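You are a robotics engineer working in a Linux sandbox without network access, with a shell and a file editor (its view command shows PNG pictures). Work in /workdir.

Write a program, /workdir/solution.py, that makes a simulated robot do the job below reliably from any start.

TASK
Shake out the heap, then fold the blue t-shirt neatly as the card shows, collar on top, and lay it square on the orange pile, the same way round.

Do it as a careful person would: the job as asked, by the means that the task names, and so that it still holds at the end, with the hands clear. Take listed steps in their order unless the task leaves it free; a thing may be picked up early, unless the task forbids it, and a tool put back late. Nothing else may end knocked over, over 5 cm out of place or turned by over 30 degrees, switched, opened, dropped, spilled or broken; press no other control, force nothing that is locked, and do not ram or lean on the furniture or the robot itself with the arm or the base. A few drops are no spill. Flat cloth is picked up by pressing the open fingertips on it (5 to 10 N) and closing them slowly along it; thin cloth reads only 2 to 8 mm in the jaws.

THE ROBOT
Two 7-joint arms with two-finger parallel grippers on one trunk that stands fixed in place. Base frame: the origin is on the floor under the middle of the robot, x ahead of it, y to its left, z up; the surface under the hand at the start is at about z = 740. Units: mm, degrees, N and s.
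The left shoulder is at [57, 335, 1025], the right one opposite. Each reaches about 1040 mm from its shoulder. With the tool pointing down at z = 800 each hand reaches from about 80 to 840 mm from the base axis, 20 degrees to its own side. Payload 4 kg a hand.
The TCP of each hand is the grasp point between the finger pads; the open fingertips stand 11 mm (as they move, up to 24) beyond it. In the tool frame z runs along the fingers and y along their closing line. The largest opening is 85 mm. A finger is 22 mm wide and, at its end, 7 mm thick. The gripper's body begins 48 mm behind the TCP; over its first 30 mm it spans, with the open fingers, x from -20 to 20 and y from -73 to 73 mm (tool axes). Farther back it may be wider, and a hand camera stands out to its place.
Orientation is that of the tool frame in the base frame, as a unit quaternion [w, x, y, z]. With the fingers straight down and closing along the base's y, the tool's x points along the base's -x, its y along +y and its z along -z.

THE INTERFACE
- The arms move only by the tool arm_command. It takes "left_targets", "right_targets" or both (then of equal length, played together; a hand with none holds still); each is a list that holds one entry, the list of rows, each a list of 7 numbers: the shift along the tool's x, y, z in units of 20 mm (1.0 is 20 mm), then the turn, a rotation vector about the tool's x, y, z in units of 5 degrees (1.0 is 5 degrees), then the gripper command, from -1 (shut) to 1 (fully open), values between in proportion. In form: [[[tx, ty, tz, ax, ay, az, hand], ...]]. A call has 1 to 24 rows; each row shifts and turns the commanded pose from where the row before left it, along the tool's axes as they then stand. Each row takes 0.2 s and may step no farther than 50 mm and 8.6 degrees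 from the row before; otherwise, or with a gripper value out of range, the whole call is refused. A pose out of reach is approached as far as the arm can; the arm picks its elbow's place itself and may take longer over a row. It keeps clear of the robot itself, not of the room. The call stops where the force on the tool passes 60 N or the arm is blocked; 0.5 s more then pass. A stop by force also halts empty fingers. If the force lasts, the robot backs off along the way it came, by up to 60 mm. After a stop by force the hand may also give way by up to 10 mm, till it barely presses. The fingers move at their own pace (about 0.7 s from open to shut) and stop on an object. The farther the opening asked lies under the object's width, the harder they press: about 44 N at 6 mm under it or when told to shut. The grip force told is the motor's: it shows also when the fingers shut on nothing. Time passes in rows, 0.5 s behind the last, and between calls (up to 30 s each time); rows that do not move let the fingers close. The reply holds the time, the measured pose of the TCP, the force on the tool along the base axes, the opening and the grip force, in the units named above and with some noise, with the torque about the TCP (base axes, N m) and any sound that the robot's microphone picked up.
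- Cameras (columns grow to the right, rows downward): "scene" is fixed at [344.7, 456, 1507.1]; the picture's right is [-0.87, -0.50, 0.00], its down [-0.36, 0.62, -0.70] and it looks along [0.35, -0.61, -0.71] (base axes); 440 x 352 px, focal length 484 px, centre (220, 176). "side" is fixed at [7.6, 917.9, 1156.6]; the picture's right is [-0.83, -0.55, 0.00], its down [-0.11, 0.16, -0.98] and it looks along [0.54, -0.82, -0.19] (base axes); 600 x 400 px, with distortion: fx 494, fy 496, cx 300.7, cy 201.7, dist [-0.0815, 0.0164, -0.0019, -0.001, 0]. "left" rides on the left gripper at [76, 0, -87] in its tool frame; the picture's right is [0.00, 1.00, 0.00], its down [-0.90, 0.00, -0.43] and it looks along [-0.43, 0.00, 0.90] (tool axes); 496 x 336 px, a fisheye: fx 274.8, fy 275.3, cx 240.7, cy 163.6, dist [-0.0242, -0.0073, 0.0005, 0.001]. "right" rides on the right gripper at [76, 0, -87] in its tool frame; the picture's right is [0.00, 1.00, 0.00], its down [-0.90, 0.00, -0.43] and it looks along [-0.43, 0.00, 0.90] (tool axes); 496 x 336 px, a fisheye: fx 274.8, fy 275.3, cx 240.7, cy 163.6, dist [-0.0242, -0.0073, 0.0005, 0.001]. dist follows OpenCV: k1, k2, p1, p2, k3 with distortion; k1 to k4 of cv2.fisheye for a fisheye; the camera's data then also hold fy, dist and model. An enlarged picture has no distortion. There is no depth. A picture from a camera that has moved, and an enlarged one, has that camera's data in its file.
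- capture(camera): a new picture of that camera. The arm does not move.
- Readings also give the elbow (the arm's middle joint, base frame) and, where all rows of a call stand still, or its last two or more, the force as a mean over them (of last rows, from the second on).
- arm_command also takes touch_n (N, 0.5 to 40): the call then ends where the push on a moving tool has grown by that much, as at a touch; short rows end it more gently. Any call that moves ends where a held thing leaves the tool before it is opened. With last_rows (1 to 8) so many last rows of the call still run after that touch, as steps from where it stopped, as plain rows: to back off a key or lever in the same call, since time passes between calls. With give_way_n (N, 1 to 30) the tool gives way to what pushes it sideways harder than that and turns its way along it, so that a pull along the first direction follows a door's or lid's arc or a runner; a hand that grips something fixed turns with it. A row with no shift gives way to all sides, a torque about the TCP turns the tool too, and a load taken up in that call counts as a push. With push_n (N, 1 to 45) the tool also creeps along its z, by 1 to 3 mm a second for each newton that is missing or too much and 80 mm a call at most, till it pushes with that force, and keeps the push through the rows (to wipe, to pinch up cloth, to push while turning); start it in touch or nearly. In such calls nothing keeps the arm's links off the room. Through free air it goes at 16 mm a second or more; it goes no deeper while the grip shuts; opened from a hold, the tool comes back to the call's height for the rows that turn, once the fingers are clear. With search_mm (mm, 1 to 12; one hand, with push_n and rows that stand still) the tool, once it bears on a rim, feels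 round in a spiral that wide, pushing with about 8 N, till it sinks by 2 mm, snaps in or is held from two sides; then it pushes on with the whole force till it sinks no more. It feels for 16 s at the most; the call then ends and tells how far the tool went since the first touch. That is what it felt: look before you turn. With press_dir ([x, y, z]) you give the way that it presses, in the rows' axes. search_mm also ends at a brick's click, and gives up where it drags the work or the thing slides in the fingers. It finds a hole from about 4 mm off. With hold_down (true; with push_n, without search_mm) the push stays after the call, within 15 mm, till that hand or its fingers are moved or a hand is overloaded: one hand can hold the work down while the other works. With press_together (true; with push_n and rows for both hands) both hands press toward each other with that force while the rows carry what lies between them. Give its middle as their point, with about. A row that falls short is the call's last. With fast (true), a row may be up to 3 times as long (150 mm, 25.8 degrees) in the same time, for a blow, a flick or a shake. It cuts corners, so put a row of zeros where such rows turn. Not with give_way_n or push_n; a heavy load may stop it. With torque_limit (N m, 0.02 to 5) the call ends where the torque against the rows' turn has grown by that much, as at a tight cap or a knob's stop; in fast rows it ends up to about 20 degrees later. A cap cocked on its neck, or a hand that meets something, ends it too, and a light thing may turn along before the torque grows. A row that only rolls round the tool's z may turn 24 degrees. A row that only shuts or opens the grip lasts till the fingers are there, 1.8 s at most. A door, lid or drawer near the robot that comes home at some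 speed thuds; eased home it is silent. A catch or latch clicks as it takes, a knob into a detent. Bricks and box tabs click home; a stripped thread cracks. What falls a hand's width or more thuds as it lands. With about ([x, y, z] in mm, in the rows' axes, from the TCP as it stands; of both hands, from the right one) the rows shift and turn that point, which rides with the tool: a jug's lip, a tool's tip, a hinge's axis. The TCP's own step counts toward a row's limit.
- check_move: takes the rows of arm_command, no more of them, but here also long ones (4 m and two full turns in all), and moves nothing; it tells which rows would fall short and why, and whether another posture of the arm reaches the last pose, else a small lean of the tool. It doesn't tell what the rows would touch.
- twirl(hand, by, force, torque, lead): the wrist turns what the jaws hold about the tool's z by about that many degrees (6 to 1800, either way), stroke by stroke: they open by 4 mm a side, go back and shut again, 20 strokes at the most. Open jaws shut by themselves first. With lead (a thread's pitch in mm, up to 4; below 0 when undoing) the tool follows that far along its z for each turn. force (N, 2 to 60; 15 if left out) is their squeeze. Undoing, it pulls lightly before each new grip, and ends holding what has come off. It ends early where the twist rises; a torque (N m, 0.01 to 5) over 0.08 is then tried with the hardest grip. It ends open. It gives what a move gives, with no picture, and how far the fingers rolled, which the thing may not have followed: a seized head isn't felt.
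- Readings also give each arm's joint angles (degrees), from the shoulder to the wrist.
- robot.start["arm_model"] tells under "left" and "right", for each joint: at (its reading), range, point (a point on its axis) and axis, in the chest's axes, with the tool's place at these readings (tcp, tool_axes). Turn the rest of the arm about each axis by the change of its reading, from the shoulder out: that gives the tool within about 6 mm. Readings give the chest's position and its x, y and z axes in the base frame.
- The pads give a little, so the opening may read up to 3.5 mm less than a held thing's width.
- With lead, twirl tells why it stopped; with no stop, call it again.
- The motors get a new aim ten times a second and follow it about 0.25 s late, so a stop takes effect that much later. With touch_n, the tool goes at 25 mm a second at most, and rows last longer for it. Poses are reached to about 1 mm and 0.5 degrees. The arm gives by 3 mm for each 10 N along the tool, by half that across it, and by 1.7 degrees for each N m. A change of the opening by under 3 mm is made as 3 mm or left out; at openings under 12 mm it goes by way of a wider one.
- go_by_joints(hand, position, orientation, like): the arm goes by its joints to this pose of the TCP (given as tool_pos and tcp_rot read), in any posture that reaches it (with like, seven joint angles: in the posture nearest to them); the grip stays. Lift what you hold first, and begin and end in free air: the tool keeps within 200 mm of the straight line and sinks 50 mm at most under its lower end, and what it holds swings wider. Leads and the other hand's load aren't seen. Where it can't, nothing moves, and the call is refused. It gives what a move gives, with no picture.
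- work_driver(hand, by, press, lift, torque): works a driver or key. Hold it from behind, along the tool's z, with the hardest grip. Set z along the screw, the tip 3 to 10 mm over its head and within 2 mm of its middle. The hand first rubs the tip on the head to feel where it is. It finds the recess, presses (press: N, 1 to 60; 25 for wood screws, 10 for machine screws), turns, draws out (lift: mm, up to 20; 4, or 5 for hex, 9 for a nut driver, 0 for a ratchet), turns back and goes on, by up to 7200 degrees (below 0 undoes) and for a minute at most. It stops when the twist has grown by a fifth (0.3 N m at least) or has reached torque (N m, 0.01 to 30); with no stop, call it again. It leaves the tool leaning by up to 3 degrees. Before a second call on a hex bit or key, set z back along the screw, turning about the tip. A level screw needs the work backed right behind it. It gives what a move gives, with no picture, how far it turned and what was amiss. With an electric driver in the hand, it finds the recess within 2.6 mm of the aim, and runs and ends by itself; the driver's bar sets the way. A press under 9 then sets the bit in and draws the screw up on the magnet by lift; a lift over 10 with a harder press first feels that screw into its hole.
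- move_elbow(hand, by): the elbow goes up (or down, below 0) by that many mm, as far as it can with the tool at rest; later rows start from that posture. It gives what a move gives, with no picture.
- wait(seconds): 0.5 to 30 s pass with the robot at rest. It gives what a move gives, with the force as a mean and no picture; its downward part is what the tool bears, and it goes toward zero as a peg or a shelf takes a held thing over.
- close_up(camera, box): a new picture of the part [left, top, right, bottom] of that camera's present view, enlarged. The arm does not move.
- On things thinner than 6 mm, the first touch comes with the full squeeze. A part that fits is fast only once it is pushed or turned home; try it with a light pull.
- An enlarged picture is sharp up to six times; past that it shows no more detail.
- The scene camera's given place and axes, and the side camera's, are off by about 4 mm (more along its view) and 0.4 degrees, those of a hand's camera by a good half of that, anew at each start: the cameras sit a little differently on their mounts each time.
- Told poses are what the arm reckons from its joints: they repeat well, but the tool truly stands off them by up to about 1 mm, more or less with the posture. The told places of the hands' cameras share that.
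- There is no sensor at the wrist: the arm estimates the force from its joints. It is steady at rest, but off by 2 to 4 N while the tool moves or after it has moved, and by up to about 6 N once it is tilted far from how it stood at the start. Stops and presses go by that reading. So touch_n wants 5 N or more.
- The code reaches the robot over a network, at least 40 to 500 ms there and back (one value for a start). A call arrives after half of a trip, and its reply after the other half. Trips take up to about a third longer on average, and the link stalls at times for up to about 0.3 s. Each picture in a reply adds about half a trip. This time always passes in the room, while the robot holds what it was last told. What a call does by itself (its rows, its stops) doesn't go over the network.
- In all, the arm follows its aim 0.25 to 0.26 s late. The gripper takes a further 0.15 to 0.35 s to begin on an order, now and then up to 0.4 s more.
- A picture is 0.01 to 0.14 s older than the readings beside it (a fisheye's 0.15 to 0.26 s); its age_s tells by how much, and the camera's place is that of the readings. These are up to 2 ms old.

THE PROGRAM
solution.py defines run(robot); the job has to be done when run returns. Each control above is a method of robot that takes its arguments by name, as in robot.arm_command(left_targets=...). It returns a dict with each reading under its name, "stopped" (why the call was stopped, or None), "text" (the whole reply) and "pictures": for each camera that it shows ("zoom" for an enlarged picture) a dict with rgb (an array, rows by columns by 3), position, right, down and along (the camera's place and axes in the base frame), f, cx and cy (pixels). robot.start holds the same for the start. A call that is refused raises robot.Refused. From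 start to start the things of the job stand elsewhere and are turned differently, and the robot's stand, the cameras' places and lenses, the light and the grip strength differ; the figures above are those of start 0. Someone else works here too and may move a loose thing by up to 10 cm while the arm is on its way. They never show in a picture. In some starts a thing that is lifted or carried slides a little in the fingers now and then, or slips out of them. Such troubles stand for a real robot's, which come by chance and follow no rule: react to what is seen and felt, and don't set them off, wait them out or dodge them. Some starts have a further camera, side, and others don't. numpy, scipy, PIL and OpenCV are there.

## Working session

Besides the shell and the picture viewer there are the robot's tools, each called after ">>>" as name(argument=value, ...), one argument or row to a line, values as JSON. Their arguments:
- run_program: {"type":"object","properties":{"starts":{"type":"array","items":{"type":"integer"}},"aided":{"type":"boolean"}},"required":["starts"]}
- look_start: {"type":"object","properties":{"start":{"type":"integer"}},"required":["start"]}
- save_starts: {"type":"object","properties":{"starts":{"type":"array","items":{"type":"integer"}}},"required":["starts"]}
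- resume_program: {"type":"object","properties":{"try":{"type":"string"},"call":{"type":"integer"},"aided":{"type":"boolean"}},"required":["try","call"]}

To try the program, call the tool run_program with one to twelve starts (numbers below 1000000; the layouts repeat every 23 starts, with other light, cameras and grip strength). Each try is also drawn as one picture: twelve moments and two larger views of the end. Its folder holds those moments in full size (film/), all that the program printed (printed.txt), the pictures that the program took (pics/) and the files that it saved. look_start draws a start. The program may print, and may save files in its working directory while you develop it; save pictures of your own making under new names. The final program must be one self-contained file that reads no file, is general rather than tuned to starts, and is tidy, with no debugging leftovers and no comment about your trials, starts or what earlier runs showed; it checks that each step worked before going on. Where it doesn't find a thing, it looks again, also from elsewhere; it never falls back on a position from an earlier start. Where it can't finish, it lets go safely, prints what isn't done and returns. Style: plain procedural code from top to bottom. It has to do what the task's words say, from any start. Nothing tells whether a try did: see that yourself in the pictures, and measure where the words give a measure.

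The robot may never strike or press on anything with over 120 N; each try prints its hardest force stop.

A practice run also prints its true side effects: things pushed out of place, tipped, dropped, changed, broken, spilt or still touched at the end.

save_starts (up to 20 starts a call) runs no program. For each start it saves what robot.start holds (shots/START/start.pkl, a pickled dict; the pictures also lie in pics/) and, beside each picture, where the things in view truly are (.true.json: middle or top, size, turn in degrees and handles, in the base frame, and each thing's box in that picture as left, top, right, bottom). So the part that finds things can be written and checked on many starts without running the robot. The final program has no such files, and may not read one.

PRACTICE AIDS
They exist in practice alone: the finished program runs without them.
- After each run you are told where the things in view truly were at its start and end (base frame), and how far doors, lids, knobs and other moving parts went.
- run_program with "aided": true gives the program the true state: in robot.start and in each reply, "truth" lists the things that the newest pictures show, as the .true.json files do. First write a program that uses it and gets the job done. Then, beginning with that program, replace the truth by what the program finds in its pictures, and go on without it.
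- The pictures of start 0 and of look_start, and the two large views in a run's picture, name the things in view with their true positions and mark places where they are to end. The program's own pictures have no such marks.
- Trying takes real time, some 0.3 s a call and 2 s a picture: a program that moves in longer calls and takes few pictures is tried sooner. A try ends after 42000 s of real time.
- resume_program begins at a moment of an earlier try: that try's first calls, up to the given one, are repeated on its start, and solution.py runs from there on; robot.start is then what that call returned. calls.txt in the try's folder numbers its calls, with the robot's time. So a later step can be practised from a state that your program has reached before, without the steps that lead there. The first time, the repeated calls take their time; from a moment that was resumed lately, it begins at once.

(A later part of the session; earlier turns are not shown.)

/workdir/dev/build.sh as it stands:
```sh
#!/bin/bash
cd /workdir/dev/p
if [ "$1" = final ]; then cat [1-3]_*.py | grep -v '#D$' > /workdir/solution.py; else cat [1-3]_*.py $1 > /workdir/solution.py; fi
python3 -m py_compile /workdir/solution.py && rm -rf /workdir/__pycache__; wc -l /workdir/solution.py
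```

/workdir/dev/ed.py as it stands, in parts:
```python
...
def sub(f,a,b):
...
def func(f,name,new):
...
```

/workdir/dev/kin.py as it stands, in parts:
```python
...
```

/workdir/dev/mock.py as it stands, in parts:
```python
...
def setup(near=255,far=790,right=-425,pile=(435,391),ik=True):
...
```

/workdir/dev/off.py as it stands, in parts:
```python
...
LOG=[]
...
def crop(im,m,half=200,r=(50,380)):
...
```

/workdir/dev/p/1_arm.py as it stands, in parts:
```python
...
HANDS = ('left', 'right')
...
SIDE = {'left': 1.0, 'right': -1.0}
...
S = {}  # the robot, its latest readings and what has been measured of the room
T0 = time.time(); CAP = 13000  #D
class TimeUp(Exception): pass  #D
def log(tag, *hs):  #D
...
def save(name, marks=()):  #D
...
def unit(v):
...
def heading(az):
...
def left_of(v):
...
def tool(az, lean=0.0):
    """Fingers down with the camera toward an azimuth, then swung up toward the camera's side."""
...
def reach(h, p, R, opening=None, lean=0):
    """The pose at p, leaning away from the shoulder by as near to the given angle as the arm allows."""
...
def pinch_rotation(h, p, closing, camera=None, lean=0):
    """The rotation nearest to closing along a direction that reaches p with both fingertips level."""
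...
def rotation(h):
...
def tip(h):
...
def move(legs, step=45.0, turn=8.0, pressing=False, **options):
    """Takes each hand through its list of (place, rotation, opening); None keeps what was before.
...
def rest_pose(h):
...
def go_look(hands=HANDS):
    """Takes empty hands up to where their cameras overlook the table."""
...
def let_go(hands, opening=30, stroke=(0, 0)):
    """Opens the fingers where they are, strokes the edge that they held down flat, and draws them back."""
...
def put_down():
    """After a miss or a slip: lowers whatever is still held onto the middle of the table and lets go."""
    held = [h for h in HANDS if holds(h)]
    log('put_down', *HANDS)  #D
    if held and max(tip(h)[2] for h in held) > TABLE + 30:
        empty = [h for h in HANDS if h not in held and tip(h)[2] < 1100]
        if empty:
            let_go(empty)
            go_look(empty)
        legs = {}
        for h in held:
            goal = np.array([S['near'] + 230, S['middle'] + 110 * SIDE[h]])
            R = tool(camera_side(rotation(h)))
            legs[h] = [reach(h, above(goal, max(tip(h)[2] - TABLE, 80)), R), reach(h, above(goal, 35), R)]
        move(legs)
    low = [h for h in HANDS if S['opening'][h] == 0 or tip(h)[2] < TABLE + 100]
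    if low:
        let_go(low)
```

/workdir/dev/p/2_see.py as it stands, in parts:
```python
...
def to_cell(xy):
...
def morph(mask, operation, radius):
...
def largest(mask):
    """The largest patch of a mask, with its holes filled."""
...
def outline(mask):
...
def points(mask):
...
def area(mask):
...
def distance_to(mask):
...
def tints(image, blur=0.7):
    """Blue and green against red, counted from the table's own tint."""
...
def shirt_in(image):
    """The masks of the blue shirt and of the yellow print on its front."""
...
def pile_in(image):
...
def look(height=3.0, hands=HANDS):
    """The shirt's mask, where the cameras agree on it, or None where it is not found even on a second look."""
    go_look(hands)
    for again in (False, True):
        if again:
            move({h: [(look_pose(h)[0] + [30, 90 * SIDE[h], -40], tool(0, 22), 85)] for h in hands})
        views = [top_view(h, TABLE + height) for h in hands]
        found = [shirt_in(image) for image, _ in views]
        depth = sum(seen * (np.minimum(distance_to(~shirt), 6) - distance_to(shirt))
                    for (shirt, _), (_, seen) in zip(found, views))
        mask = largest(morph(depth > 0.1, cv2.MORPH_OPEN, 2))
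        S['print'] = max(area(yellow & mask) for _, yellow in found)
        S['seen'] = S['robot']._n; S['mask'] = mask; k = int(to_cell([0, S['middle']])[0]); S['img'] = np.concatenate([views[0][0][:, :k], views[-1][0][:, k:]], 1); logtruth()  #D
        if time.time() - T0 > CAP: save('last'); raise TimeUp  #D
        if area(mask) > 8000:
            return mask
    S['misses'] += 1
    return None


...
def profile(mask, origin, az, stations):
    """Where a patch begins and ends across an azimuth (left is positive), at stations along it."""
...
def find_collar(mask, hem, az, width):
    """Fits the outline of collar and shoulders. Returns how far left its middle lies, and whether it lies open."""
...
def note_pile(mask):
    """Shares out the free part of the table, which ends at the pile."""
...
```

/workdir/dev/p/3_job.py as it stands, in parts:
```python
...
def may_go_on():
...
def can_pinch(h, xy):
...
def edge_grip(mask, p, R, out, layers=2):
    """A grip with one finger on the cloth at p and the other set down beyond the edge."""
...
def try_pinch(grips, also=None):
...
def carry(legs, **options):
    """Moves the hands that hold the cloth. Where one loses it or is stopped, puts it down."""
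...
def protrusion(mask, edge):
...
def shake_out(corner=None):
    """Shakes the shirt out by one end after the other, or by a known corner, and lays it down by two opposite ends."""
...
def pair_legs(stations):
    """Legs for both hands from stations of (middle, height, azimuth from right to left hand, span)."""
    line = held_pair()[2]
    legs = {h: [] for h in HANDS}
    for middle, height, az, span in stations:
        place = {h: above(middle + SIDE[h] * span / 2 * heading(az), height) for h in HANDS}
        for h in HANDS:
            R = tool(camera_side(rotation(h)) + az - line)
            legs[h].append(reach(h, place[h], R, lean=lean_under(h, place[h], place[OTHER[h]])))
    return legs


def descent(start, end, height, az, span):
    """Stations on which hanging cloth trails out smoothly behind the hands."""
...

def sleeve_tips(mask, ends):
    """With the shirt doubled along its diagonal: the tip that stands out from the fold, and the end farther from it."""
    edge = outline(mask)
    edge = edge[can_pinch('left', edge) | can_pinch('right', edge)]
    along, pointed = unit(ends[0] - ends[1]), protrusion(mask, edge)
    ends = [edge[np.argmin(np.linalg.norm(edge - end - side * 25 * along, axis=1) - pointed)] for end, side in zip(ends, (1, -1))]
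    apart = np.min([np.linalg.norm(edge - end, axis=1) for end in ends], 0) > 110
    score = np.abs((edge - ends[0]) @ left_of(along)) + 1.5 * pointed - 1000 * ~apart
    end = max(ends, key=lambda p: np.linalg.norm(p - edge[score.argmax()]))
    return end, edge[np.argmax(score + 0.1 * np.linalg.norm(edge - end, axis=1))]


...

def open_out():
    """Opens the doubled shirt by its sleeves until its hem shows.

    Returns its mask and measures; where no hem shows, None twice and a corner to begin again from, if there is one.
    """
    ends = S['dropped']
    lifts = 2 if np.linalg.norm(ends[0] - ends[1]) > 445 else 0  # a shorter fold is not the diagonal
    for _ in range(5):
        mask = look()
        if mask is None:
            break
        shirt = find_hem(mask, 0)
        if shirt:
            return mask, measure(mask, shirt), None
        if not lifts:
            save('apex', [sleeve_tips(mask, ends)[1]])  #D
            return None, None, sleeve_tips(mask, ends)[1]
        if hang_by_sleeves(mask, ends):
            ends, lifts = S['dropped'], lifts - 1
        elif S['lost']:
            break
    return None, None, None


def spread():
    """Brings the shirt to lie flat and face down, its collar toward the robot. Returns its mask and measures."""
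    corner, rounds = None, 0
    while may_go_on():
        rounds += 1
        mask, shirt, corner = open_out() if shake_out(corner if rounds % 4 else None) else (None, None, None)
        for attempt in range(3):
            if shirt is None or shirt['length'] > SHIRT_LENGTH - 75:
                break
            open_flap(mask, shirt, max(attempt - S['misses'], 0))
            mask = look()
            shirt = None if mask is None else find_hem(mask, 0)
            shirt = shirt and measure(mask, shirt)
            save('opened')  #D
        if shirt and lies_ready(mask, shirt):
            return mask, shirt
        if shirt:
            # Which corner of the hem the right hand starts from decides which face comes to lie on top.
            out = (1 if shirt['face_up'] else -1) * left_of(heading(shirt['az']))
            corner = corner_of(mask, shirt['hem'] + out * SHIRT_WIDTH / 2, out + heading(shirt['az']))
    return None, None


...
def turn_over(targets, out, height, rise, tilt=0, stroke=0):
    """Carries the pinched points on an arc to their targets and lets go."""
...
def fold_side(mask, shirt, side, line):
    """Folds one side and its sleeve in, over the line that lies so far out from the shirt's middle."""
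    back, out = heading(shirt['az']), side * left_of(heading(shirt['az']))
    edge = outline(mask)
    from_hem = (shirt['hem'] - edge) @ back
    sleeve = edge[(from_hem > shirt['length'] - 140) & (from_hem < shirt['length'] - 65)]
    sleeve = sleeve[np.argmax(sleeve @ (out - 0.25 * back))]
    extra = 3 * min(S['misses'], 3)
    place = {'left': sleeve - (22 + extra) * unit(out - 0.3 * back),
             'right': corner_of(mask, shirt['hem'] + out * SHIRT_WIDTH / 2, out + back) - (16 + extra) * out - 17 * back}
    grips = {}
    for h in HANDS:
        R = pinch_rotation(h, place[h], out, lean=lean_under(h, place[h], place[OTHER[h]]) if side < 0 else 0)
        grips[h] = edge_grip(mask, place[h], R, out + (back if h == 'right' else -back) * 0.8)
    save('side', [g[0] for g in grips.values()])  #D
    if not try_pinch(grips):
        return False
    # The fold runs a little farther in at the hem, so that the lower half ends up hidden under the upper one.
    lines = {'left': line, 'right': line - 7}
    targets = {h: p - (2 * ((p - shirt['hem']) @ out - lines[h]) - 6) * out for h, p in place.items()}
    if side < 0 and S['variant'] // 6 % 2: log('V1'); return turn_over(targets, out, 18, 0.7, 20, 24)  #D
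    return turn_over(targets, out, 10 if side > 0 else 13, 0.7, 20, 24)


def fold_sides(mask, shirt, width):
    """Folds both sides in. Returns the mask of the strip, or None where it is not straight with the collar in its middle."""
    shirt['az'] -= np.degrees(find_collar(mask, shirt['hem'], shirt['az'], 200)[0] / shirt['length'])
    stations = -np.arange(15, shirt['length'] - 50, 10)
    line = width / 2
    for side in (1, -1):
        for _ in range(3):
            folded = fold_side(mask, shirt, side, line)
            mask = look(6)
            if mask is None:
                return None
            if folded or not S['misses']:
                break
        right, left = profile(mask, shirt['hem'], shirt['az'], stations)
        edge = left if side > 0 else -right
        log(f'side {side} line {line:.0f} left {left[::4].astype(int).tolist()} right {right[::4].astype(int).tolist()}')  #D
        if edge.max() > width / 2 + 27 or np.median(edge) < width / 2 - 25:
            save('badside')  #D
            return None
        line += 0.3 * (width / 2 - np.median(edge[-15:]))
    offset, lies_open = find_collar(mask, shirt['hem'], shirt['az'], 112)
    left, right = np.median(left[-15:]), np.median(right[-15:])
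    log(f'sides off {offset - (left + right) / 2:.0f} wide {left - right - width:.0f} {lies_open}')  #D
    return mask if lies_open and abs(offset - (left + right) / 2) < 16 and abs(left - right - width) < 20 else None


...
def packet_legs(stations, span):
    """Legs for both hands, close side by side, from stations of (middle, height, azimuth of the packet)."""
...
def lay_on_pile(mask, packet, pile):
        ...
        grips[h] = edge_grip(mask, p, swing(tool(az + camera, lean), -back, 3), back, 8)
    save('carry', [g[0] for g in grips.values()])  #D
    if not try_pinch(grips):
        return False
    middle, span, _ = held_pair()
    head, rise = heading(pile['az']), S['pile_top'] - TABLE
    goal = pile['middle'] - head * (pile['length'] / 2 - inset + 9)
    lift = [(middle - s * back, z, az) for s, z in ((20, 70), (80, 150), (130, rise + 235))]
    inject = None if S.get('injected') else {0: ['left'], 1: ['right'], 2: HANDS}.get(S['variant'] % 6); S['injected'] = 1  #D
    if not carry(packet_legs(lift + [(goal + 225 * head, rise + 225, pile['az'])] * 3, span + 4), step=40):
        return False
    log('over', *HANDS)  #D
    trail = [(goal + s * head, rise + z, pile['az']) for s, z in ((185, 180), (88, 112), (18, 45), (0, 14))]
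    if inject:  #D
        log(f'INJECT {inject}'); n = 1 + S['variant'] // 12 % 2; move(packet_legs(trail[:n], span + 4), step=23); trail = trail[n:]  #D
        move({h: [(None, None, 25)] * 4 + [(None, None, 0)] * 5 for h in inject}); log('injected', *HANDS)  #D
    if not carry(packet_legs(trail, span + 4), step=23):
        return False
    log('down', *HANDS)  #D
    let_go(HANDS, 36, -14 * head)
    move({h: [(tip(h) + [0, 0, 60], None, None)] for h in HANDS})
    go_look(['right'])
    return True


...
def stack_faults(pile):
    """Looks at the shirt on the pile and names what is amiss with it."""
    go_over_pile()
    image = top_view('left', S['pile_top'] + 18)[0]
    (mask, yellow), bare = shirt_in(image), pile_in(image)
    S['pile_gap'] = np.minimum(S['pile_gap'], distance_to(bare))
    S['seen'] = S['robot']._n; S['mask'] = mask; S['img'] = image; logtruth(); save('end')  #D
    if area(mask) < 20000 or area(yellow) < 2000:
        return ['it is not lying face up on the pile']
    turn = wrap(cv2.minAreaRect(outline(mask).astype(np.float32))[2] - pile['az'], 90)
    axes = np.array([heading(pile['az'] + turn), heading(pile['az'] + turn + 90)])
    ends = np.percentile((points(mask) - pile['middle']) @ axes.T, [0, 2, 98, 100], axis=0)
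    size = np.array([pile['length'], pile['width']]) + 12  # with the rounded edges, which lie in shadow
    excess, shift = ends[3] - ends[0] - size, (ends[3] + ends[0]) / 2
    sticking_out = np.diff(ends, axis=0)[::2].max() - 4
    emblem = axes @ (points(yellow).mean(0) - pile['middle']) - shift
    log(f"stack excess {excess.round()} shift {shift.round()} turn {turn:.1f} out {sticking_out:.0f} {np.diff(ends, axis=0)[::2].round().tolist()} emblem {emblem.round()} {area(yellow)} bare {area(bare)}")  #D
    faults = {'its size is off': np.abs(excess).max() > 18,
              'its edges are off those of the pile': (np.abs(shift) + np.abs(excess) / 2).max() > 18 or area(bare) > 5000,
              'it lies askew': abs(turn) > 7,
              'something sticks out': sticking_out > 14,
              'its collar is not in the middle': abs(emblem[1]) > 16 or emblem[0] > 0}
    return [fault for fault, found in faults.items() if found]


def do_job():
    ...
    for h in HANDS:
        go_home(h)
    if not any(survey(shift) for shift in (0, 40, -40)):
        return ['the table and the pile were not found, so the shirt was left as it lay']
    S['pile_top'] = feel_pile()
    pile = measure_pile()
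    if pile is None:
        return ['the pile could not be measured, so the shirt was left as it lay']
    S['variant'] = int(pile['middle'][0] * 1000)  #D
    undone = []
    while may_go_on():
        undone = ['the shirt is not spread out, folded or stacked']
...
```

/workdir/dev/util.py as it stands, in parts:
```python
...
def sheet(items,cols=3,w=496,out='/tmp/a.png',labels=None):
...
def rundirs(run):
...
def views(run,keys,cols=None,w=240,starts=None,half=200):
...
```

View /tmp/a.png

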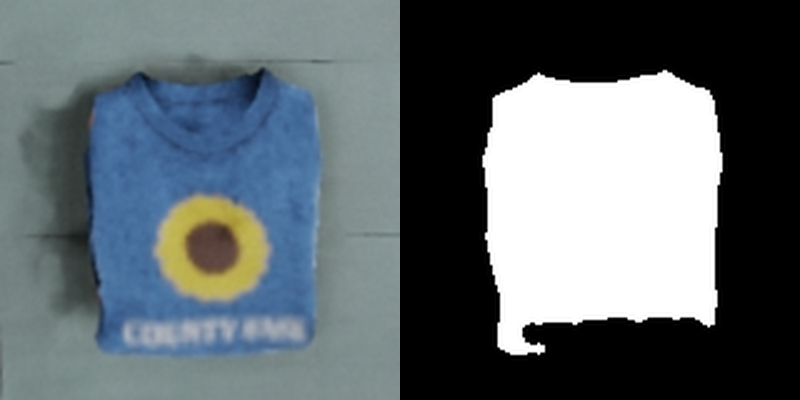

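```bash
cd /workdir/dev; rm -f /tmp/a.png; python3 - <<'E'
from off import *
d='/workdir/runs/025_start65'
L=[];N=[]
for f in sorted(glob.glob(d+'/v*.png')):
    n=int(f.split('/v')[-1][:3])
    if 160<n<265:
        im=np.array(Image.open(f)); m=np.array(Image.open(d+f'/m{n:03d}.png'))>0
        L.append(crop(im,m,190,(60,370))); N.append(os.path.basename(f))
sheet(L,cols=5,w=300,labels=N)
E
grep truth ../runs/025_start65/log.txt | tail -16 | cut -c1-200
```

```text
[178 605s 9852r] truth [[416,-322,747],[399,-423,750],[553,-168,741],[560,-56,742],[466,-13,756]] 0.34 top799.0 
[185 635s 10329r] truth [[478,-48,742],[459,-46,745],[525,-280,757],[499,-297,741],[390,-410,760]] 0.33 top794.0 
[194 669s 10932r] truth [[320,86,746],[498,28,744],[502,-284,745],[450,-201,746],[299,-323,763]] 0.53 top775.0 
[196 669s 10935r] truth [[320,86,746],[498,28,744],[502,-284,745],[450,-201,746],[299,-323,763]] 0.53 top775.0 
[202 699s 11301r] truth [[428,-259,774],[398,-402,759],[506,-147,758],[437,-175,741],[563,-86,753]] 0.35 top785.0 
[210 733s 11790r] truth [[487,-270,744],[313,-293,742],[454,-79,741],[469,50,741],[309,71,742]] 0.48 top784.0 
[212 733s 11792r] truth [[487,-270,744],[313,-293,742],[454,-79,741],[469,50,741],[309,71,742]] 0.48 top784.0 
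[218 760s 11955r] truth [[399,-395,761],[500,-259,767],[565,-81,742],[523,-161,767],[440,-41,751]] 0.37 top798.0 
[226 786s 12117r] truth [[354,-339,742],[507,-257,743],[535,12,748],[471,-67,764],[319,112,751]] 0.57 top773.0 
[228 786s 12119r] truth [[354,-339,742],[507,-257,743],[535,12,748],[471,-67,764],[319,112,751]] 0.57 top773.0 
[237 819s 12240r] truth [[489,-25,762],[531,-106,744],[502,-319,741],[361,-324,741],[376,-415,791]] 0.45 top791.0 
[246 856s 12382r] truth [[384,-448,760],[533,-319,750],[590,-76,747],[560,-160,743],[438,-16,753]] 0.41 top789.0 
[253 884s 12583r] truth [[414,-15,742],[594,-76,753],[508,-265,772],[406,-341,741],[412,-400,766]] 0.42 top791.0 
[261 916s 12960r] truth [[302,97,743],[500,27,742],[506,-278,742],[391,-216,741],[299,-352,766]] 0.55 top775.0 
[263 916s 12962r] truth [[302,97,743],[500,27,742],[506,-278,742],[391,-216,741],[299,-352,766]] 0.55 top775.0 
[269 944s 13115r] truth [[479,-210,760],[397,-410,759],[487,-131,756],[518,-31,744],[594,-74,769]] 0.39 top783.0 
```

View /tmp/a.png

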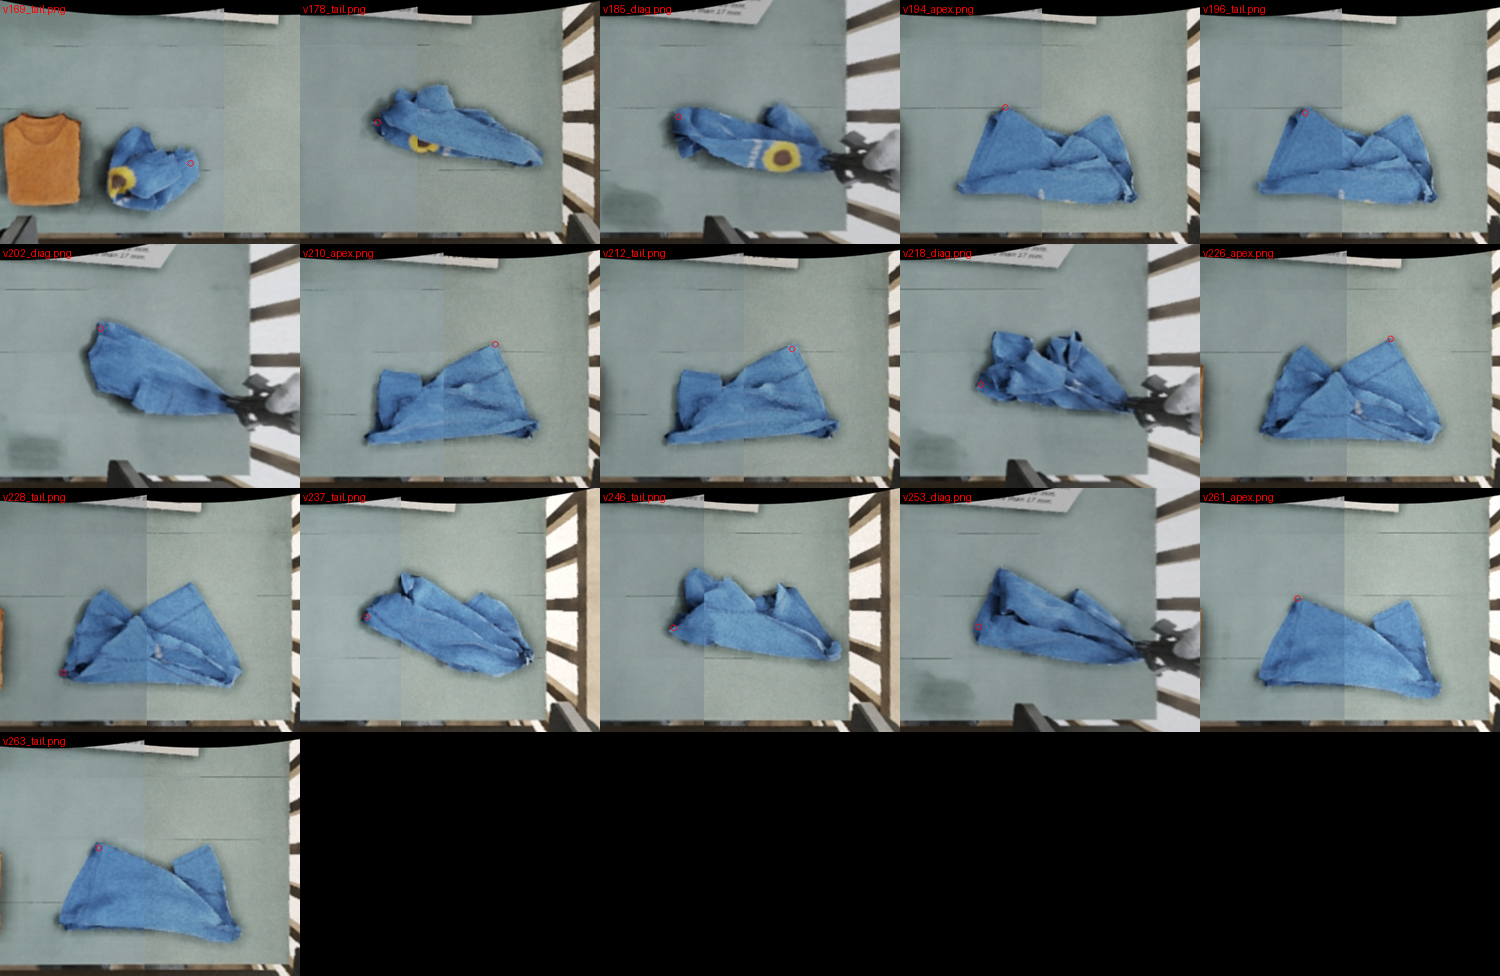

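```bash
cd /workdir/dev; cp -r p p_v25; rm -f /tmp/a.png; cat > /tmp/t.py <<'E'
import sys; sys.path.insert(0,'/workdir/dev')
from off import *
L=[];N=[]
for f in sorted(glob.glob('/workdir/runs/02[345]_*/v*_end.png')):
    im=np.array(Image.open(f).convert('RGB'))
    m,y=shirt_in(im)
    blue=tints(im)[0]
    m2=largest(morph(m | ((blue>0.25)&(im[...,2]>25)&(distance_to(m)<30)),cv2.MORPH_CLOSE,8))
    if not m.any(): continue
    r,c=np.argwhere(m).mean(0).astype(int)
    a=cv2.resize(im[r-75:r+75,c-75:c+75],None,fx=2,fy=2,interpolation=cv2.INTER_LINEAR)
    for mm,col in((m,(255,255,0)),(m2,(255,0,0))):
        cs=cv2.findContours(cv2.resize(mm[r-75:r+75,c-75:c+75].astype(np.uint8),None,fx=2,fy=2,interpolation=cv2.INTER_NEAREST),cv2.RETR_EXTERNAL,cv2.CHAIN_APPROX_NONE)[0]
        cv2.drawContours(a,cs,-1,col,1)
    L.append(a);N.append(f.split('/')[-2][-6:]+f' +{area(m2)-area(m):.0f}')
sheet(L,cols=7,w=215,labels=N)
E
python3 /tmp/t.py
```

```text
(no output)
```

View /tmp/a.png

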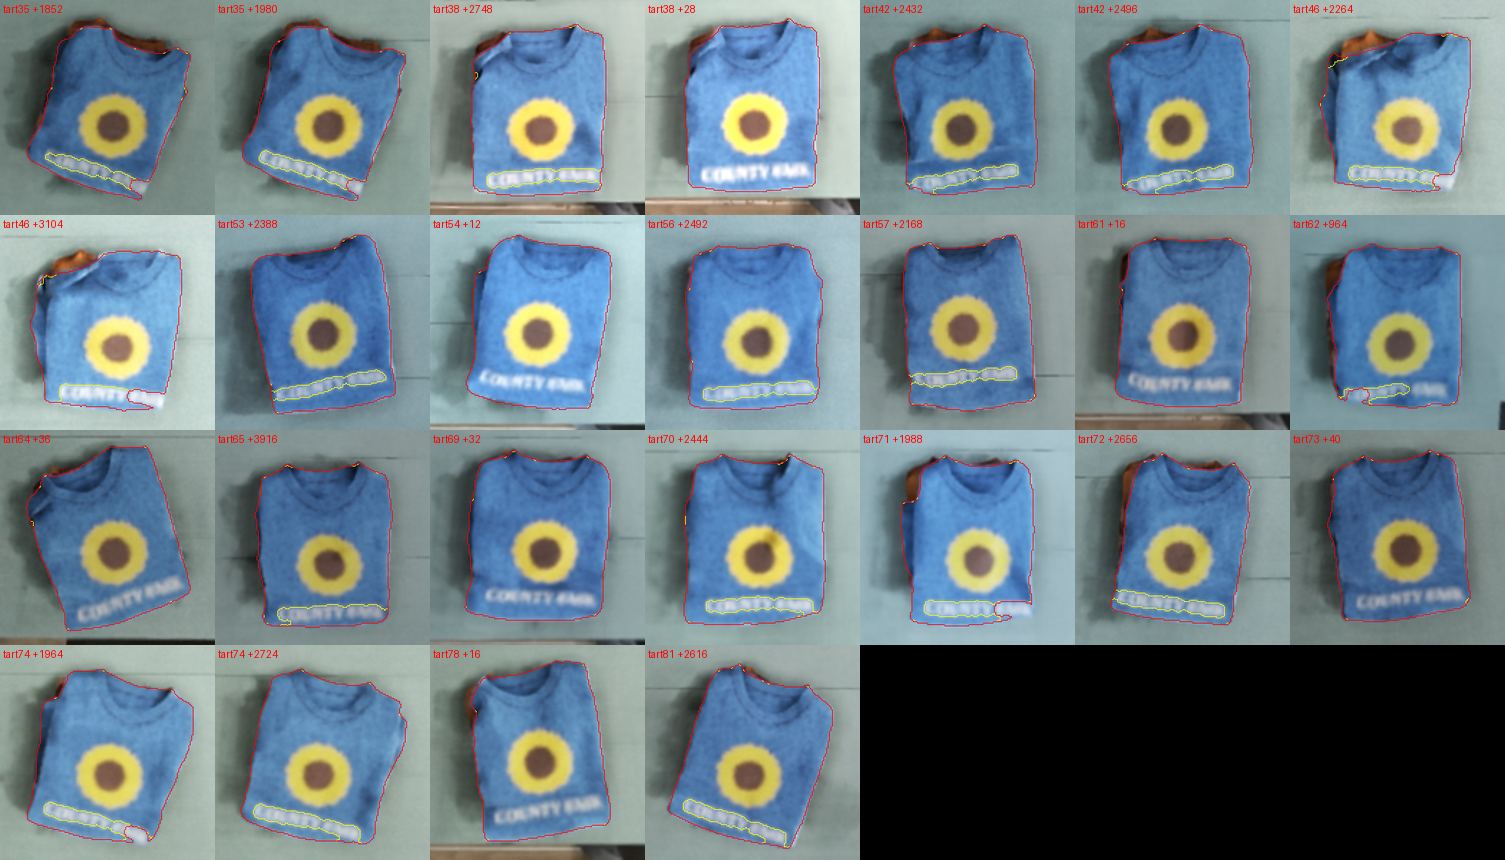

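```bash
cd /workdir/dev; cat ed.py; python3 - <<'E'
from ed import *
# stack mask
sub(3,"""    (mask, yellow), bare = shirt_in(image), pile_in(image)
""","""    (mask, yellow), bare = shirt_in(image), pile_in(image)
    rim = (tints(image)[0] > 0.25) & (image[..., 2] > 25) & (distance_to(mask) < 30)  # beyond the white lettering
    mask = largest(morph(mask | rim, cv2.MORPH_CLOSE, 12))
""")
# no injection, no variants
sub(3,"""    inject = None if S.get('injected') else {0: ['left'], 1: ['right'], 2: HANDS}.get(S['variant'] % 6); S['injected'] = 1  #D
""","")
sub(3,"""    if inject:  #D
        log(f'INJECT {inject}'); n = 1 + S['variant'] // 12 % 2; move(packet_legs(trail[:n], span + 4), step=23); trail = trail[n:]  #D
        move({h: [(None, None, 25)] * 4 + [(None, None, 0)] * 5 for h in inject}); log('injected', *HANDS)  #D
""","")
sub(3,"""    if side < 0 and S['variant'] // 6 % 2: log('V1'); return turn_over(targets, out, 18, 0.7, 20, 24)  #D
""","")
sub(3,"""    S['variant'] = int(pile['middle'][0] * 1000)  #D
""","")
# empty hand stands aside
sub(1,"""        empty = [h for h in HANDS if h not in held and tip(h)[2] < 1100]
        if empty:
            let_go(empty)
            go_look(empty)
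""","""        for h in HANDS:
            if h not in held and tip(h)[2] < 1100:
                let_go([h])
                x, y, z = tip(h)
                aside = np.array([min(x, 620), SIDE[h] * np.clip(SIDE[h] * y + 100, 380, 570), max(z, 1020)])
                move({h: [(np.array([x, y, max(z, 830)]), None, None), reach(h, aside, tool(0)), rest_pose(h)]})
""")
# cycle
func(3,'sleeve_tips','''def peaks(mask, ends):
    """With the shirt doubled between two ends: these ends, the outline and how much each point of it stands out."""
    edge = outline(mask)
    edge = edge[can_pinch('left', edge) | can_pinch('right', edge)]
    along, pointed = unit(ends[0] - ends[1]), protrusion(mask, edge)
    ends = [edge[np.argmin(np.linalg.norm(edge - end - side * 25 * along, axis=1) - pointed)] for end, side in zip(ends, (1, -1))]
    apart = np.min([np.linalg.norm(edge - end, axis=1) for end in ends], 0) > 110
    return ends, edge, np.abs((edge - ends[0]) @ left_of(along)) + 1.5 * pointed - 1000 * ~apart


def sleeve_tips(mask, ends):
    """With the shirt doubled along its diagonal: the end farther from the tip that stands out, and that tip."""
    ends, edge, score = peaks(mask, ends)
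    end = max(ends, key=lambda p: np.linalg.norm(p - edge[score.argmax()]))
    return end, edge[np.argmax(score + 0.1 * np.linalg.norm(edge - end, axis=1))]


def new_corner(mask, ends, second):
    """The highest or the second peak of the doubled shirt, to begin again from."""
    _, edge, score = peaks(mask, ends)
    if second:
        score -= 1000 * (np.linalg.norm(edge - edge[score.argmax()], axis=1) < 160)
    return edge[score.argmax()]
''')
sub(3,"def open_out():","def open_out(in_vain):")
sub(3,"""            save('apex', [sleeve_tips(mask, ends)[1]])  #D
            return None, None, sleeve_tips(mask, ends)[1]
""","""            save('apex', [new_corner(mask, ends, in_vain % 2)])  #D
            return None, None, new_corner(mask, ends, in_vain % 2)
""")
sub(3,"""    corner, rounds = None, 0
    while may_go_on():
        rounds += 1
        mask, shirt, corner = open_out() if shake_out(corner if rounds % 4 else None) else (None, None, None)
""","""    corner, in_vain = None, 0  # rounds in a row after which no hem showed
    while may_go_on():
        mask, shirt, corner = open_out(in_vain) if shake_out(None if in_vain % 4 == 3 else corner) else (None, None, None)
        in_vain = 0 if shirt else in_vain + 1
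""")
# slide
sub(3,"""def fold_sides(mask, shirt, width):
    \"\"\"Folds both sides in. Returns the mask of the strip, or None where it is not straight with the collar in its middle.\"\"\"
    shirt['az'] -= np.degrees(find_collar(mask, shirt['hem'], shirt['az'], 200)[0] / shirt['length'])
    stations = -np.arange(15, shirt['length'] - 50, 10)
    line = width / 2
    for side in (1, -1):
        for _ in range(3):
            folded = fold_side(mask, shirt, side, line)
""","""def aim_at_collar(mask, shirt, width):
    shirt['az'] -= np.degrees(find_collar(mask, shirt['hem'], shirt['az'], width)[0] / shirt['length'])


def draw_left(mask, shirt):
    \"\"\"Draws a shirt that lies far to the right back by its first fold, so that both arms have room at its other side.

    Returns its mask, or None where it is no longer found.
    \"\"\"
    for _ in range(3):
        by = min(S['pile_edge'] - 165, -30) - shirt['hem'][1]
        if mask is None or by < 45:
            break
        back, out = heading(shirt['az']), left_of(heading(shirt['az']))
        stations = -np.arange(30.0, 91, 10)
        before = profile(mask, shirt['hem'], shirt['az'], stations)[0]
        grips = {}
        for h, station in (('left', 115 - shirt['length']), ('right', -65)):
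            p = shirt['hem'] + station * back + (profile(mask, shirt['hem'], shirt['az'], [station])[1][0] - 24) * out
            grips[h] = edge_grip(mask, p, pinch_rotation(h, p, out), out, 4)
        save('slide', [g[0] for g in grips.values()])  #D
        if try_pinch(grips) and carry({h: [(tip(h) + [0, y, 6], None, None) for y in (10, by + 10)] for h in HANDS}, step=25):
            log('slid', *HANDS)  #D
            let_go(HANDS, 36, 14 * out)
        mask = look(6)
        if mask is not None:
            shirt['hem'] = shirt['hem'] + np.median(profile(mask, shirt['hem'], shirt['az'], stations)[0] - before) * out
            aim_at_collar(mask, shirt, 112)
            log(f"slid to {shirt['hem'].round()} az {shirt['az']:.1f}"); save('slid')  #D
    return mask


def fold_sides(mask, shirt, width):
    \"\"\"Folds both sides in. Returns the mask of the strip, or None where it is not straight with the collar in its middle.\"\"\"
    aim_at_collar(mask, shirt, 200)
    stations = -np.arange(15, shirt['length'] - 50, 10)
    line = width / 2
    for side in (1, -1):
        mask = mask if side > 0 else draw_left(mask, shirt)
        for _ in range(3):
            if mask is None:
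                return None
            folded = fold_side(mask, shirt, side, line)
""")
E
sed -n '/^def fold_sides/,/^def fold_hem_up/p' p/3_job.py; cat ../runs/025_start63/calls.txt | sed -n 110,122p | cut -c1-150; sed -n 62,74p ../runs/025_start63/log.txt | cut -c1-220
```

```text
import re
def sub(f,a,b):
    f='/workdir/dev/p/'+{1:'1_arm.py',2:'2_see.py',3:'3_job.py'}[f]
    s=open(f).read(); assert s.count(a)==1,(f,a[:60],s.count(a)); open(f,'w').write(s.replace(a,b))
def func(f,name,new):
    f='/workdir/dev/p/'+{1:'1_arm.py',2:'2_see.py',3:'3_job.py'}[f]
    s=open(f).read(); m=re.search(r'^def '+name+r'\(.*?(?=^def |^# ----|^_run|\Z)',s,re.S|re.M); assert m,name
    open(f,'w').write(s[:m.start()]+(new.strip('\n')+'\n\n\n' if new else '')+s[m.end():])
def fold_sides(mask, shirt, width):
    """Folds both sides in. Returns the mask of the strip, or None where it is not straight with the collar in its middle."""
    aim_at_collar(mask, shirt, 200)
    stations = -np.arange(15, shirt['length'] - 50, 10)
    line = width / 2
    for side in (1, -1):
        mask = mask if side > 0 else draw_left(mask, shirt)
        for _ in range(3):
            if mask is None:
                return None
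            folded = fold_side(mask, shirt, side, line)
            mask = look(6)
            if mask is None:
                return None
            if folded or not S['misses']:
                break
        right, left = profile(mask, shirt['hem'], shirt['az'], stations)
        edge = left if side > 0 else -right
        log(f'side {side} line {line:.0f} left {left[::4].astype(int).tolist()} right {right[::4].astype(int).tolist()}')  #D
        if edge.max() > width / 2 + 27 or np.median(edge) < width / 2 - 25:
            save('badside')  #D
            return None
        line += 0.3 * (width / 2 - np.median(edge[-15:]))
    offset, lies_open = find_collar(mask, shirt['hem'], shirt['az'], 112)
    left, right = np.median(left[-15:]), np.median(right[-15:])
    log(f'sides off {offset - (left + right) / 2:.0f} wide {left - right - width:.0f} {lies_open}')  #D
    return mask if lies_open and abs(offset - (left + right) / 2) < 16 and abs(left - right - width) < 20 else None


def fold_hem_up(mask, az):
110 404.2 s capture
111 405.0 s capture
112 411.8 s arm_command
113 415.7 s arm_command
114 419.9 s arm_command
115 424.0 s arm_command
116 424.6 s capture
117 425.5 s capture
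118 434.2 s arm_command
119 437.7 s arm_command
120 438.2 s capture
121 439.0 s capture
122 444.3 s arm_command
[106 387s 6061r] beyond 84 extra 17
[108 396s 6258r] laid l:[714,-60,751] F-0 w2.3 j[30,72,-2,32,2,66,-29] r:[712,-342,749] F-1 w2.3 j[17,61,39,68,-42,57,23]
[112 404s 6318r] truth [[730,-46,751],[727,-349,754],[404,-428,743],[400,51,750],[323,-189,742]] 0.93 top766.0 
[112 404s 6318r] hem misfit 2.8 az 2.0
[112 404s 6318r] measure hem=[732.0, -196.0] az=-0.0 misfit=3.0 length=417.0 hem_waves=5.0 side_waves=8.0 shoulders=[401.0, 392.0] sleeves=[252.0, 243.0] face_up=False
[112 404s 6318r] collar 2 misfit 2.7 slope 0.02
[112 404s 6319r] collar 2 misfit 2.7 slope 0.02
[113 412s 6381r] pinch l:[416,38,742] F8 w2.0 j[38,42,-2,104,3,34,-42] r:[719,-60,744] F3 w2.0 j[38,67,38,54,-35,59,-7]
[114 416s 6474r] turned l:[413,-237,749] F3 w2.0 j[58,50,0,90,0,15,-58] r:[717,-161,750] F-0 w2.0 j[14,58,21,72,-54,51,32]
[118 424s 6560r] truth [[725,-192,759],[724,-357,754],[401,-433,743],[395,-254,759],[327,-194,742]] 0.7 top764.0 
[118 424s 6560r] side 1 line 89 left [67, 70, 76, 79, 81, 82, 84, 83, 85] right [-160, -167, -167, -168, -168, -167, -175, -234, -232]
[119 434s 6569r] STOP left hand out of reach, approached as far as the arm can: row 11 (row 11: the arm would meet the other arm; short by 34.0 mm and 2.0 degrees) l:[425,-262,947] F1 w35.3 j[72,42,5,66,26,55,-68] r:[636
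[119 434s 6569r] pinch l:[425,-262,947] F1 w35.3 j[72,42,5,66,26,55,-68] r:[636,-342,927] F0 w33.3 j[-31,46,-59,78,44,69,-30]
```

```bash
cd /workdir/dev; ./build.sh; python3 - <<'E'
import glob,re,numpy as np,json
rows={}
for f in sorted(glob.glob('/workdir/runs/*/log.txt')):
    P=[l.split('] ',1)[1].strip() for l in open(f) if '] pile [' in l]
    if not P: continue
    xy=[np.array(re.search(r'\[(.*?)\]',p)[1].split(),float) for p in P]
    s=int(f.split('start')[-1].split('/')[0].split('_')[0])
    rows.setdefault(s%23,[]).append((s,xy[0].astype(int).tolist(),int(max(np.linalg.norm(a-xy[0]) for a in xy)) if len(xy)>1 else None,re.search(r'az (\S+)',P[0])[1]))
for k in sorted(rows): print(k,rows[k][-3:])
E
ls ../shots | tr '\n' ' '; ls ../runs/025_start63 | grep -v -E '^(v|m)[0-9]'
```

```text
1169 /workdir/solution.py
0 [(46, [436, 398], 0, '-3.7'), (69, [436, 392], 1, '-3.0')]
1 [(47, [454, 399], None, '1.1'), (70, [448, 397], 1, '1.7')]
2 [(48, [404, 351], None, '2.0'), (71, [399, 348], 1, '1.8')]
3 [(49, [494, 298], None, '-3.7'), (72, [493, 296], 0, '-4.2')]
4 [(50, [454, 394], None, '6.7'), (73, [452, 395], 0, '6.6')]
5 [(51, [455, 397], None, '-12.4'), (74, [456, 396], 3, '-12.5')]
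6 [(52, [455, 398], None, '1.7')]
7 [(53, [447, 294], 0, '8.9')]
8 [(54, [424, 297], 1, '-7.0')]
9 [(55, [423, 348], None, '8.5'), (78, [422, 346], 0, '8.7')]
10 [(56, [437, 341], 0, '1.2')]
11 [(57, [498, 395], 1, '5.0')]
12 [(35, [477, 405], 0, '-18.9'), (58, [483, 403], None, '-19.1'), (81, [482, 403], 0, '-19.3')]
13 [(36, [457, 296], None, '0.8'), (59, [456, 295], None, '0.9')]
14 [(37, [441, 297], None, '-5.1'), (60, [446, 298], None, '-4.8')]
15 [(38, [411, 399], 0, '-0.2'), (61, [411, 397], 0, '-0.2')]
16 [(39, [420, 345], None, '2.8'), (62, [420, 347], 1, '2.7')]
17 [(40, [486, 196], None, '-3.1'), (63, [485, 195], None, '-3.2')]
18 [(41, [386, 395], None, '17.2'), (64, [383, 396], 1, '17.2')]
19 [(42, [403, 346], 0, '1.6'), (65, [403, 345], 1, '1.6')]
0 1 10 11 12 13 14 15 16 17 18 19 2 3 4 5 6 7 8 9 calls.txt
film
film.png
log.txt
pics
printed.txt
solution.py
```

```bash
cd /workdir/dev; cat > /tmp/t.py <<'E'
import sys; sys.path.insert(0,'/workdir/dev')
from mock import *
r=setup(pile=(435,190)); S['lost']=False
print(S['fold_y'],S['pile_edge'])
def half(hem,az):
    P=np.array([(0,85),(-420,90),(-438,60),(-430,0),(-438,-60),(-410,-150),(-338,-247),(-254,-203),(-261,-160),(0,-158)],float)
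    xy=np.array(hem)+P@np.array([heading(az),left_of(heading(az))])
    m=np.zeros((400,700),np.uint8); cv2.fillPoly(m,[np.rint(to_cell(xy)*8).astype(np.int32)],1,shift=3); return m>0
sh=dict(hem=np.array([730.,-200]),az=0.,length=430)
def lk(*a,**k): go_look(); return half([730,-65],1)
X.look=lk
m=draw_left(half(sh['hem'],0),sh); print(sh)
fold_side(m,sh,-1,90)
E
python3 /tmp/t.py
```

```text
  call 1 rows 4 t2 l[445,109,1290] j[24,17,-21,42,16,111,-36] r[445,-271,1290] j[-1,6,-14,56,5,105,-11] gap 380 j6min 105 j7max 36 
-198.0 102.0
  call 2 rows 20 t6 l[415,-135,764] j[43,56,-18,74,19,53,-66] r[665,-139,764] j[12,61,-11,60,12,60,-24] gap 140 j6min 50 j7max 66 
pinch
  call 3 rows 7 t8 l[415,12,770] j[30,45,-19,99,21,39,-60] r[665,8,770] j[26,70,-11,38,10,73,-33] gap 156 j6min 39 j7max 65 
slid
  call 4 rows 7 t10 l[415,26,813] j[27,40,-21,100,19,44,-57] r[665,22,813] j[28,69,-11,32,10,80,-33] gap 150 j6min 38 j7max 60 
  call 5 rows 14 t14 l[445,109,1290] j[22,17,-25,42,17,111,-37] r[445,-271,1290] j[4,6,-8,56,4,105,-10] gap 146 j6min 48 j7max 56 
collar -2 misfit 3.6 slope 0.03
slid to [730. -68.] az 0.3
{'hem': array([730., -68.]), 'az': np.float64(0.2664919977352666), 'length': 430}
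  call 6 rows 23 t19 l[388,-292,762] j[71,60,-7,77,68,39,-108] r[712,-208,763] j[9,60,-5,62,7,53,-15] gap 228 j6min 39 j7max 108 
pinch
  call 7 rows 10 t22 l[401,-20,776] j[7,50,-43,111,46,22,-58] r[712,-93,776] j[29,72,5,35,14,77,-32] gap 190 j6min 22 j7max 102 
turned
  call 8 rows 8 t24 l[401,18,816] j[-3,46,-51,114,42,27,-52] r[707,-56,816] j[32,73,5,24,14,87,-32] gap 213 j6min 21 j7max 58 
```

```bash
cd /workdir/dev; python3 - <<'E'
from ed import *
sub(3,"""        grips = {}
        for h, station in (('left', 115 - shirt['length']), ('right', -65)):
            p = shirt['hem'] + station * back + (profile(mask, shirt['hem'], shirt['az'], [station])[1][0] - 24) * out
            grips[h] = edge_grip(mask, p, pinch_rotation(h, p, out), out, 4)
""","""        place = {h: shirt['hem'] + s * back + (profile(mask, shirt['hem'], shirt['az'], [s])[1][0] - 24) * out
                 for h, s in (('left', 100 - shirt['length']), ('right', -28))}
        grips = {h: edge_grip(mask, p, pinch_rotation(h, p, out, lean=15 if h == 'left' else 0), out, 4) for h, p in place.items()}
""")
sub(2,"""        S['print'] = max(area(yellow & mask) for _, yellow in found)
""","""        S['print'] = max(area(yellow & mask) for _, yellow in found)
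        pile = pile_in(views[0][0])
        if area(pile) > 33000 and np.linalg.norm(points(pile).mean(0) - S['pile_place']) > 45:
            log('PILE MOVED')  #D
            note_pile(pile)
""")
sub(1,"CAP = 13000","CAP = 15000")
E
./build.sh; python3 /tmp/t.py; python3 - <<'E'
import sys; sys.path.insert(0,'/workdir/dev')
from off import *
import re
mx=[]
for d in rundirs(25):
    P=np.array(re.search(r'\] pile \[(.*?)\]',open(d+'/log.txt').read())[1].split(),float); o=[]
    for f in sorted(glob.glob(d+'/v*.png')):
        if 'end' in f or 'survey' in f: continue
        p=pile_in(np.array(Image.open(f).convert('RGB')))
        if area(p)>33000: o.append(np.linalg.norm(points(p).mean(0)-P))
    print(d[-2:],len(o),np.round([min(o),max(o)]) if o else '')
E
```

```text
1172 /workdir/solution.py
  call 1 rows 4 t2 l[445,109,1290] j[24,17,-21,42,16,111,-36] r[445,-271,1290] j[-1,6,-14,56,5,105,-11] gap 380 j6min 105 j7max 36 
-198.0 102.0
  call 2 rows 22 t7 l[391,-135,764] j[60,50,-8,92,46,38,-102] r[701,-139,764] j[13,64,-11,52,12,62,-23] gap 219 j6min 35 j7max 104 
pinch
  call 3 rows 7 t9 l[391,12,770] j[59,39,5,119,60,18,-113] r[701,8,770] j[26,75,-10,25,11,78,-31] gap 238 j6min 18 j7max 113 
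slid
  call 4 rows 7 t11 l[375,26,810] j[56,32,0,122,55,23,-107] r[700,22,813] j[28,75,-10,17,11,86,-31] gap 235 j6min 15 j7max 114 
  call 5 rows 14 t14 l[445,109,1290] j[22,17,-23,42,17,111,-37] r[445,-271,1290] j[4,6,-8,56,4,105,-10] gap 171 j6min 28 j7max 100 
collar -2 misfit 3.6 slope 0.03
slid to [730. -68.] az 0.3
{'hem': array([730., -68.]), 'az': np.float64(0.2664919977352666), 'length': 430}
  call 6 rows 23 t20 l[388,-292,762] j[72,60,-6,77,67,39,-107] r[712,-208,763] j[9,60,-5,62,7,53,-15] gap 228 j6min 39 j7max 107 
pinch
  call 7 rows 10 t22 l[401,-20,776] j[8,50,-43,111,45,21,-57] r[712,-93,776] j[29,72,5,35,14,77,-32] gap 191 j6min 21 j7max 101 
turned
  call 8 rows 8 t25 l[401,18,816] j[-2,46,-51,114,42,27,-51] r[707,-56,816] j[32,73,5,24,14,87,-32] gap 213 j6min 21 j7max 57 
62 37 [ 6. 11.]
63 49 [5. 7.]
64 32 [ 7. 12.]
65 37 [ 9. 12.]
69 30 [ 7. 15.]
70 32 [ 8. 13.]
71 19 [ 9. 12.]
72 12 [6. 9.]
73 26 [ 6. 12.]
74 26 [ 7. 11.]
78 33 [ 8. 11.]
81 27 [ 6. 11.]
```

```bash
cd /workdir/dev; python3 - <<'E'
from ed import *
sub(3,"pinch_rotation(h, p, out, lean=15 if h == 'left' else 0)","pinch_rotation(h, p, out, lean=12)")
sub(3,"""        if try_pinch(grips) and carry({h: [(tip(h) + [0, y, 6], None, None) for y in (10, by + 10)] for h in HANDS}, step=25):
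""","""        if try_pinch(grips) and carry({h: [reach(h, tip(h) + [0, y, 6], rotation(h)) for y in (10, by + 10)] for h in HANDS}, step=25):
""")
E
./build.sh; python3 /tmp/t.py
```

```text
1172 /workdir/solution.py
  call 1 rows 4 t2 l[445,109,1290] j[24,17,-21,42,16,111,-36] r[445,-271,1290] j[-1,6,-14,56,5,105,-11] gap 380 j6min 105 j7max 36 
-198.0 102.0
  call 2 rows 22 t7 l[393,-135,764] j[55,50,-11,89,37,40,-91] r[698,-139,764] j[13,59,-10,67,16,47,-28] gap 203 j6min 37 j7max 91 
pinch
  call 3 rows 7 t9 l[393,12,770] j[49,39,-4,115,45,22,-94] r[698,8,770] j[27,66,-8,46,15,59,-37] gap 225 j6min 22 j7max 94 
slid
  call 4 rows 7 t11 l[382,26,812] j[46,33,-9,117,42,27,-89] r[691,22,813] j[29,64,-9,44,14,64,-37] gap 222 j6min 20 j7max 94 
  call 5 rows 14 t14 l[445,109,1290] j[22,17,-24,42,17,111,-37] r[445,-271,1290] j[4,6,-7,56,4,105,-10] gap 165 j6min 32 j7max 85 
collar -2 misfit 3.6 slope 0.03
slid to [730. -68.] az 0.3
{'hem': array([730., -68.]), 'az': np.float64(0.2664919977352666), 'length': 430}
  call 6 rows 23 t20 l[388,-292,762] j[71,60,-7,77,68,39,-108] r[712,-208,763] j[9,60,-5,62,7,53,-15] gap 228 j6min 39 j7max 108 
pinch
  call 7 rows 10 t22 l[401,-20,776] j[7,50,-43,111,46,22,-57] r[712,-93,776] j[29,72,5,35,14,77,-32] gap 190 j6min 22 j7max 102 
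turned
  call 8 rows 8 t25 l[401,18,816] j[-3,46,-51,114,42,27,-52] r[707,-56,816] j[32,73,5,24,14,87,-32] gap 212 j6min 21 j7max 57 
```

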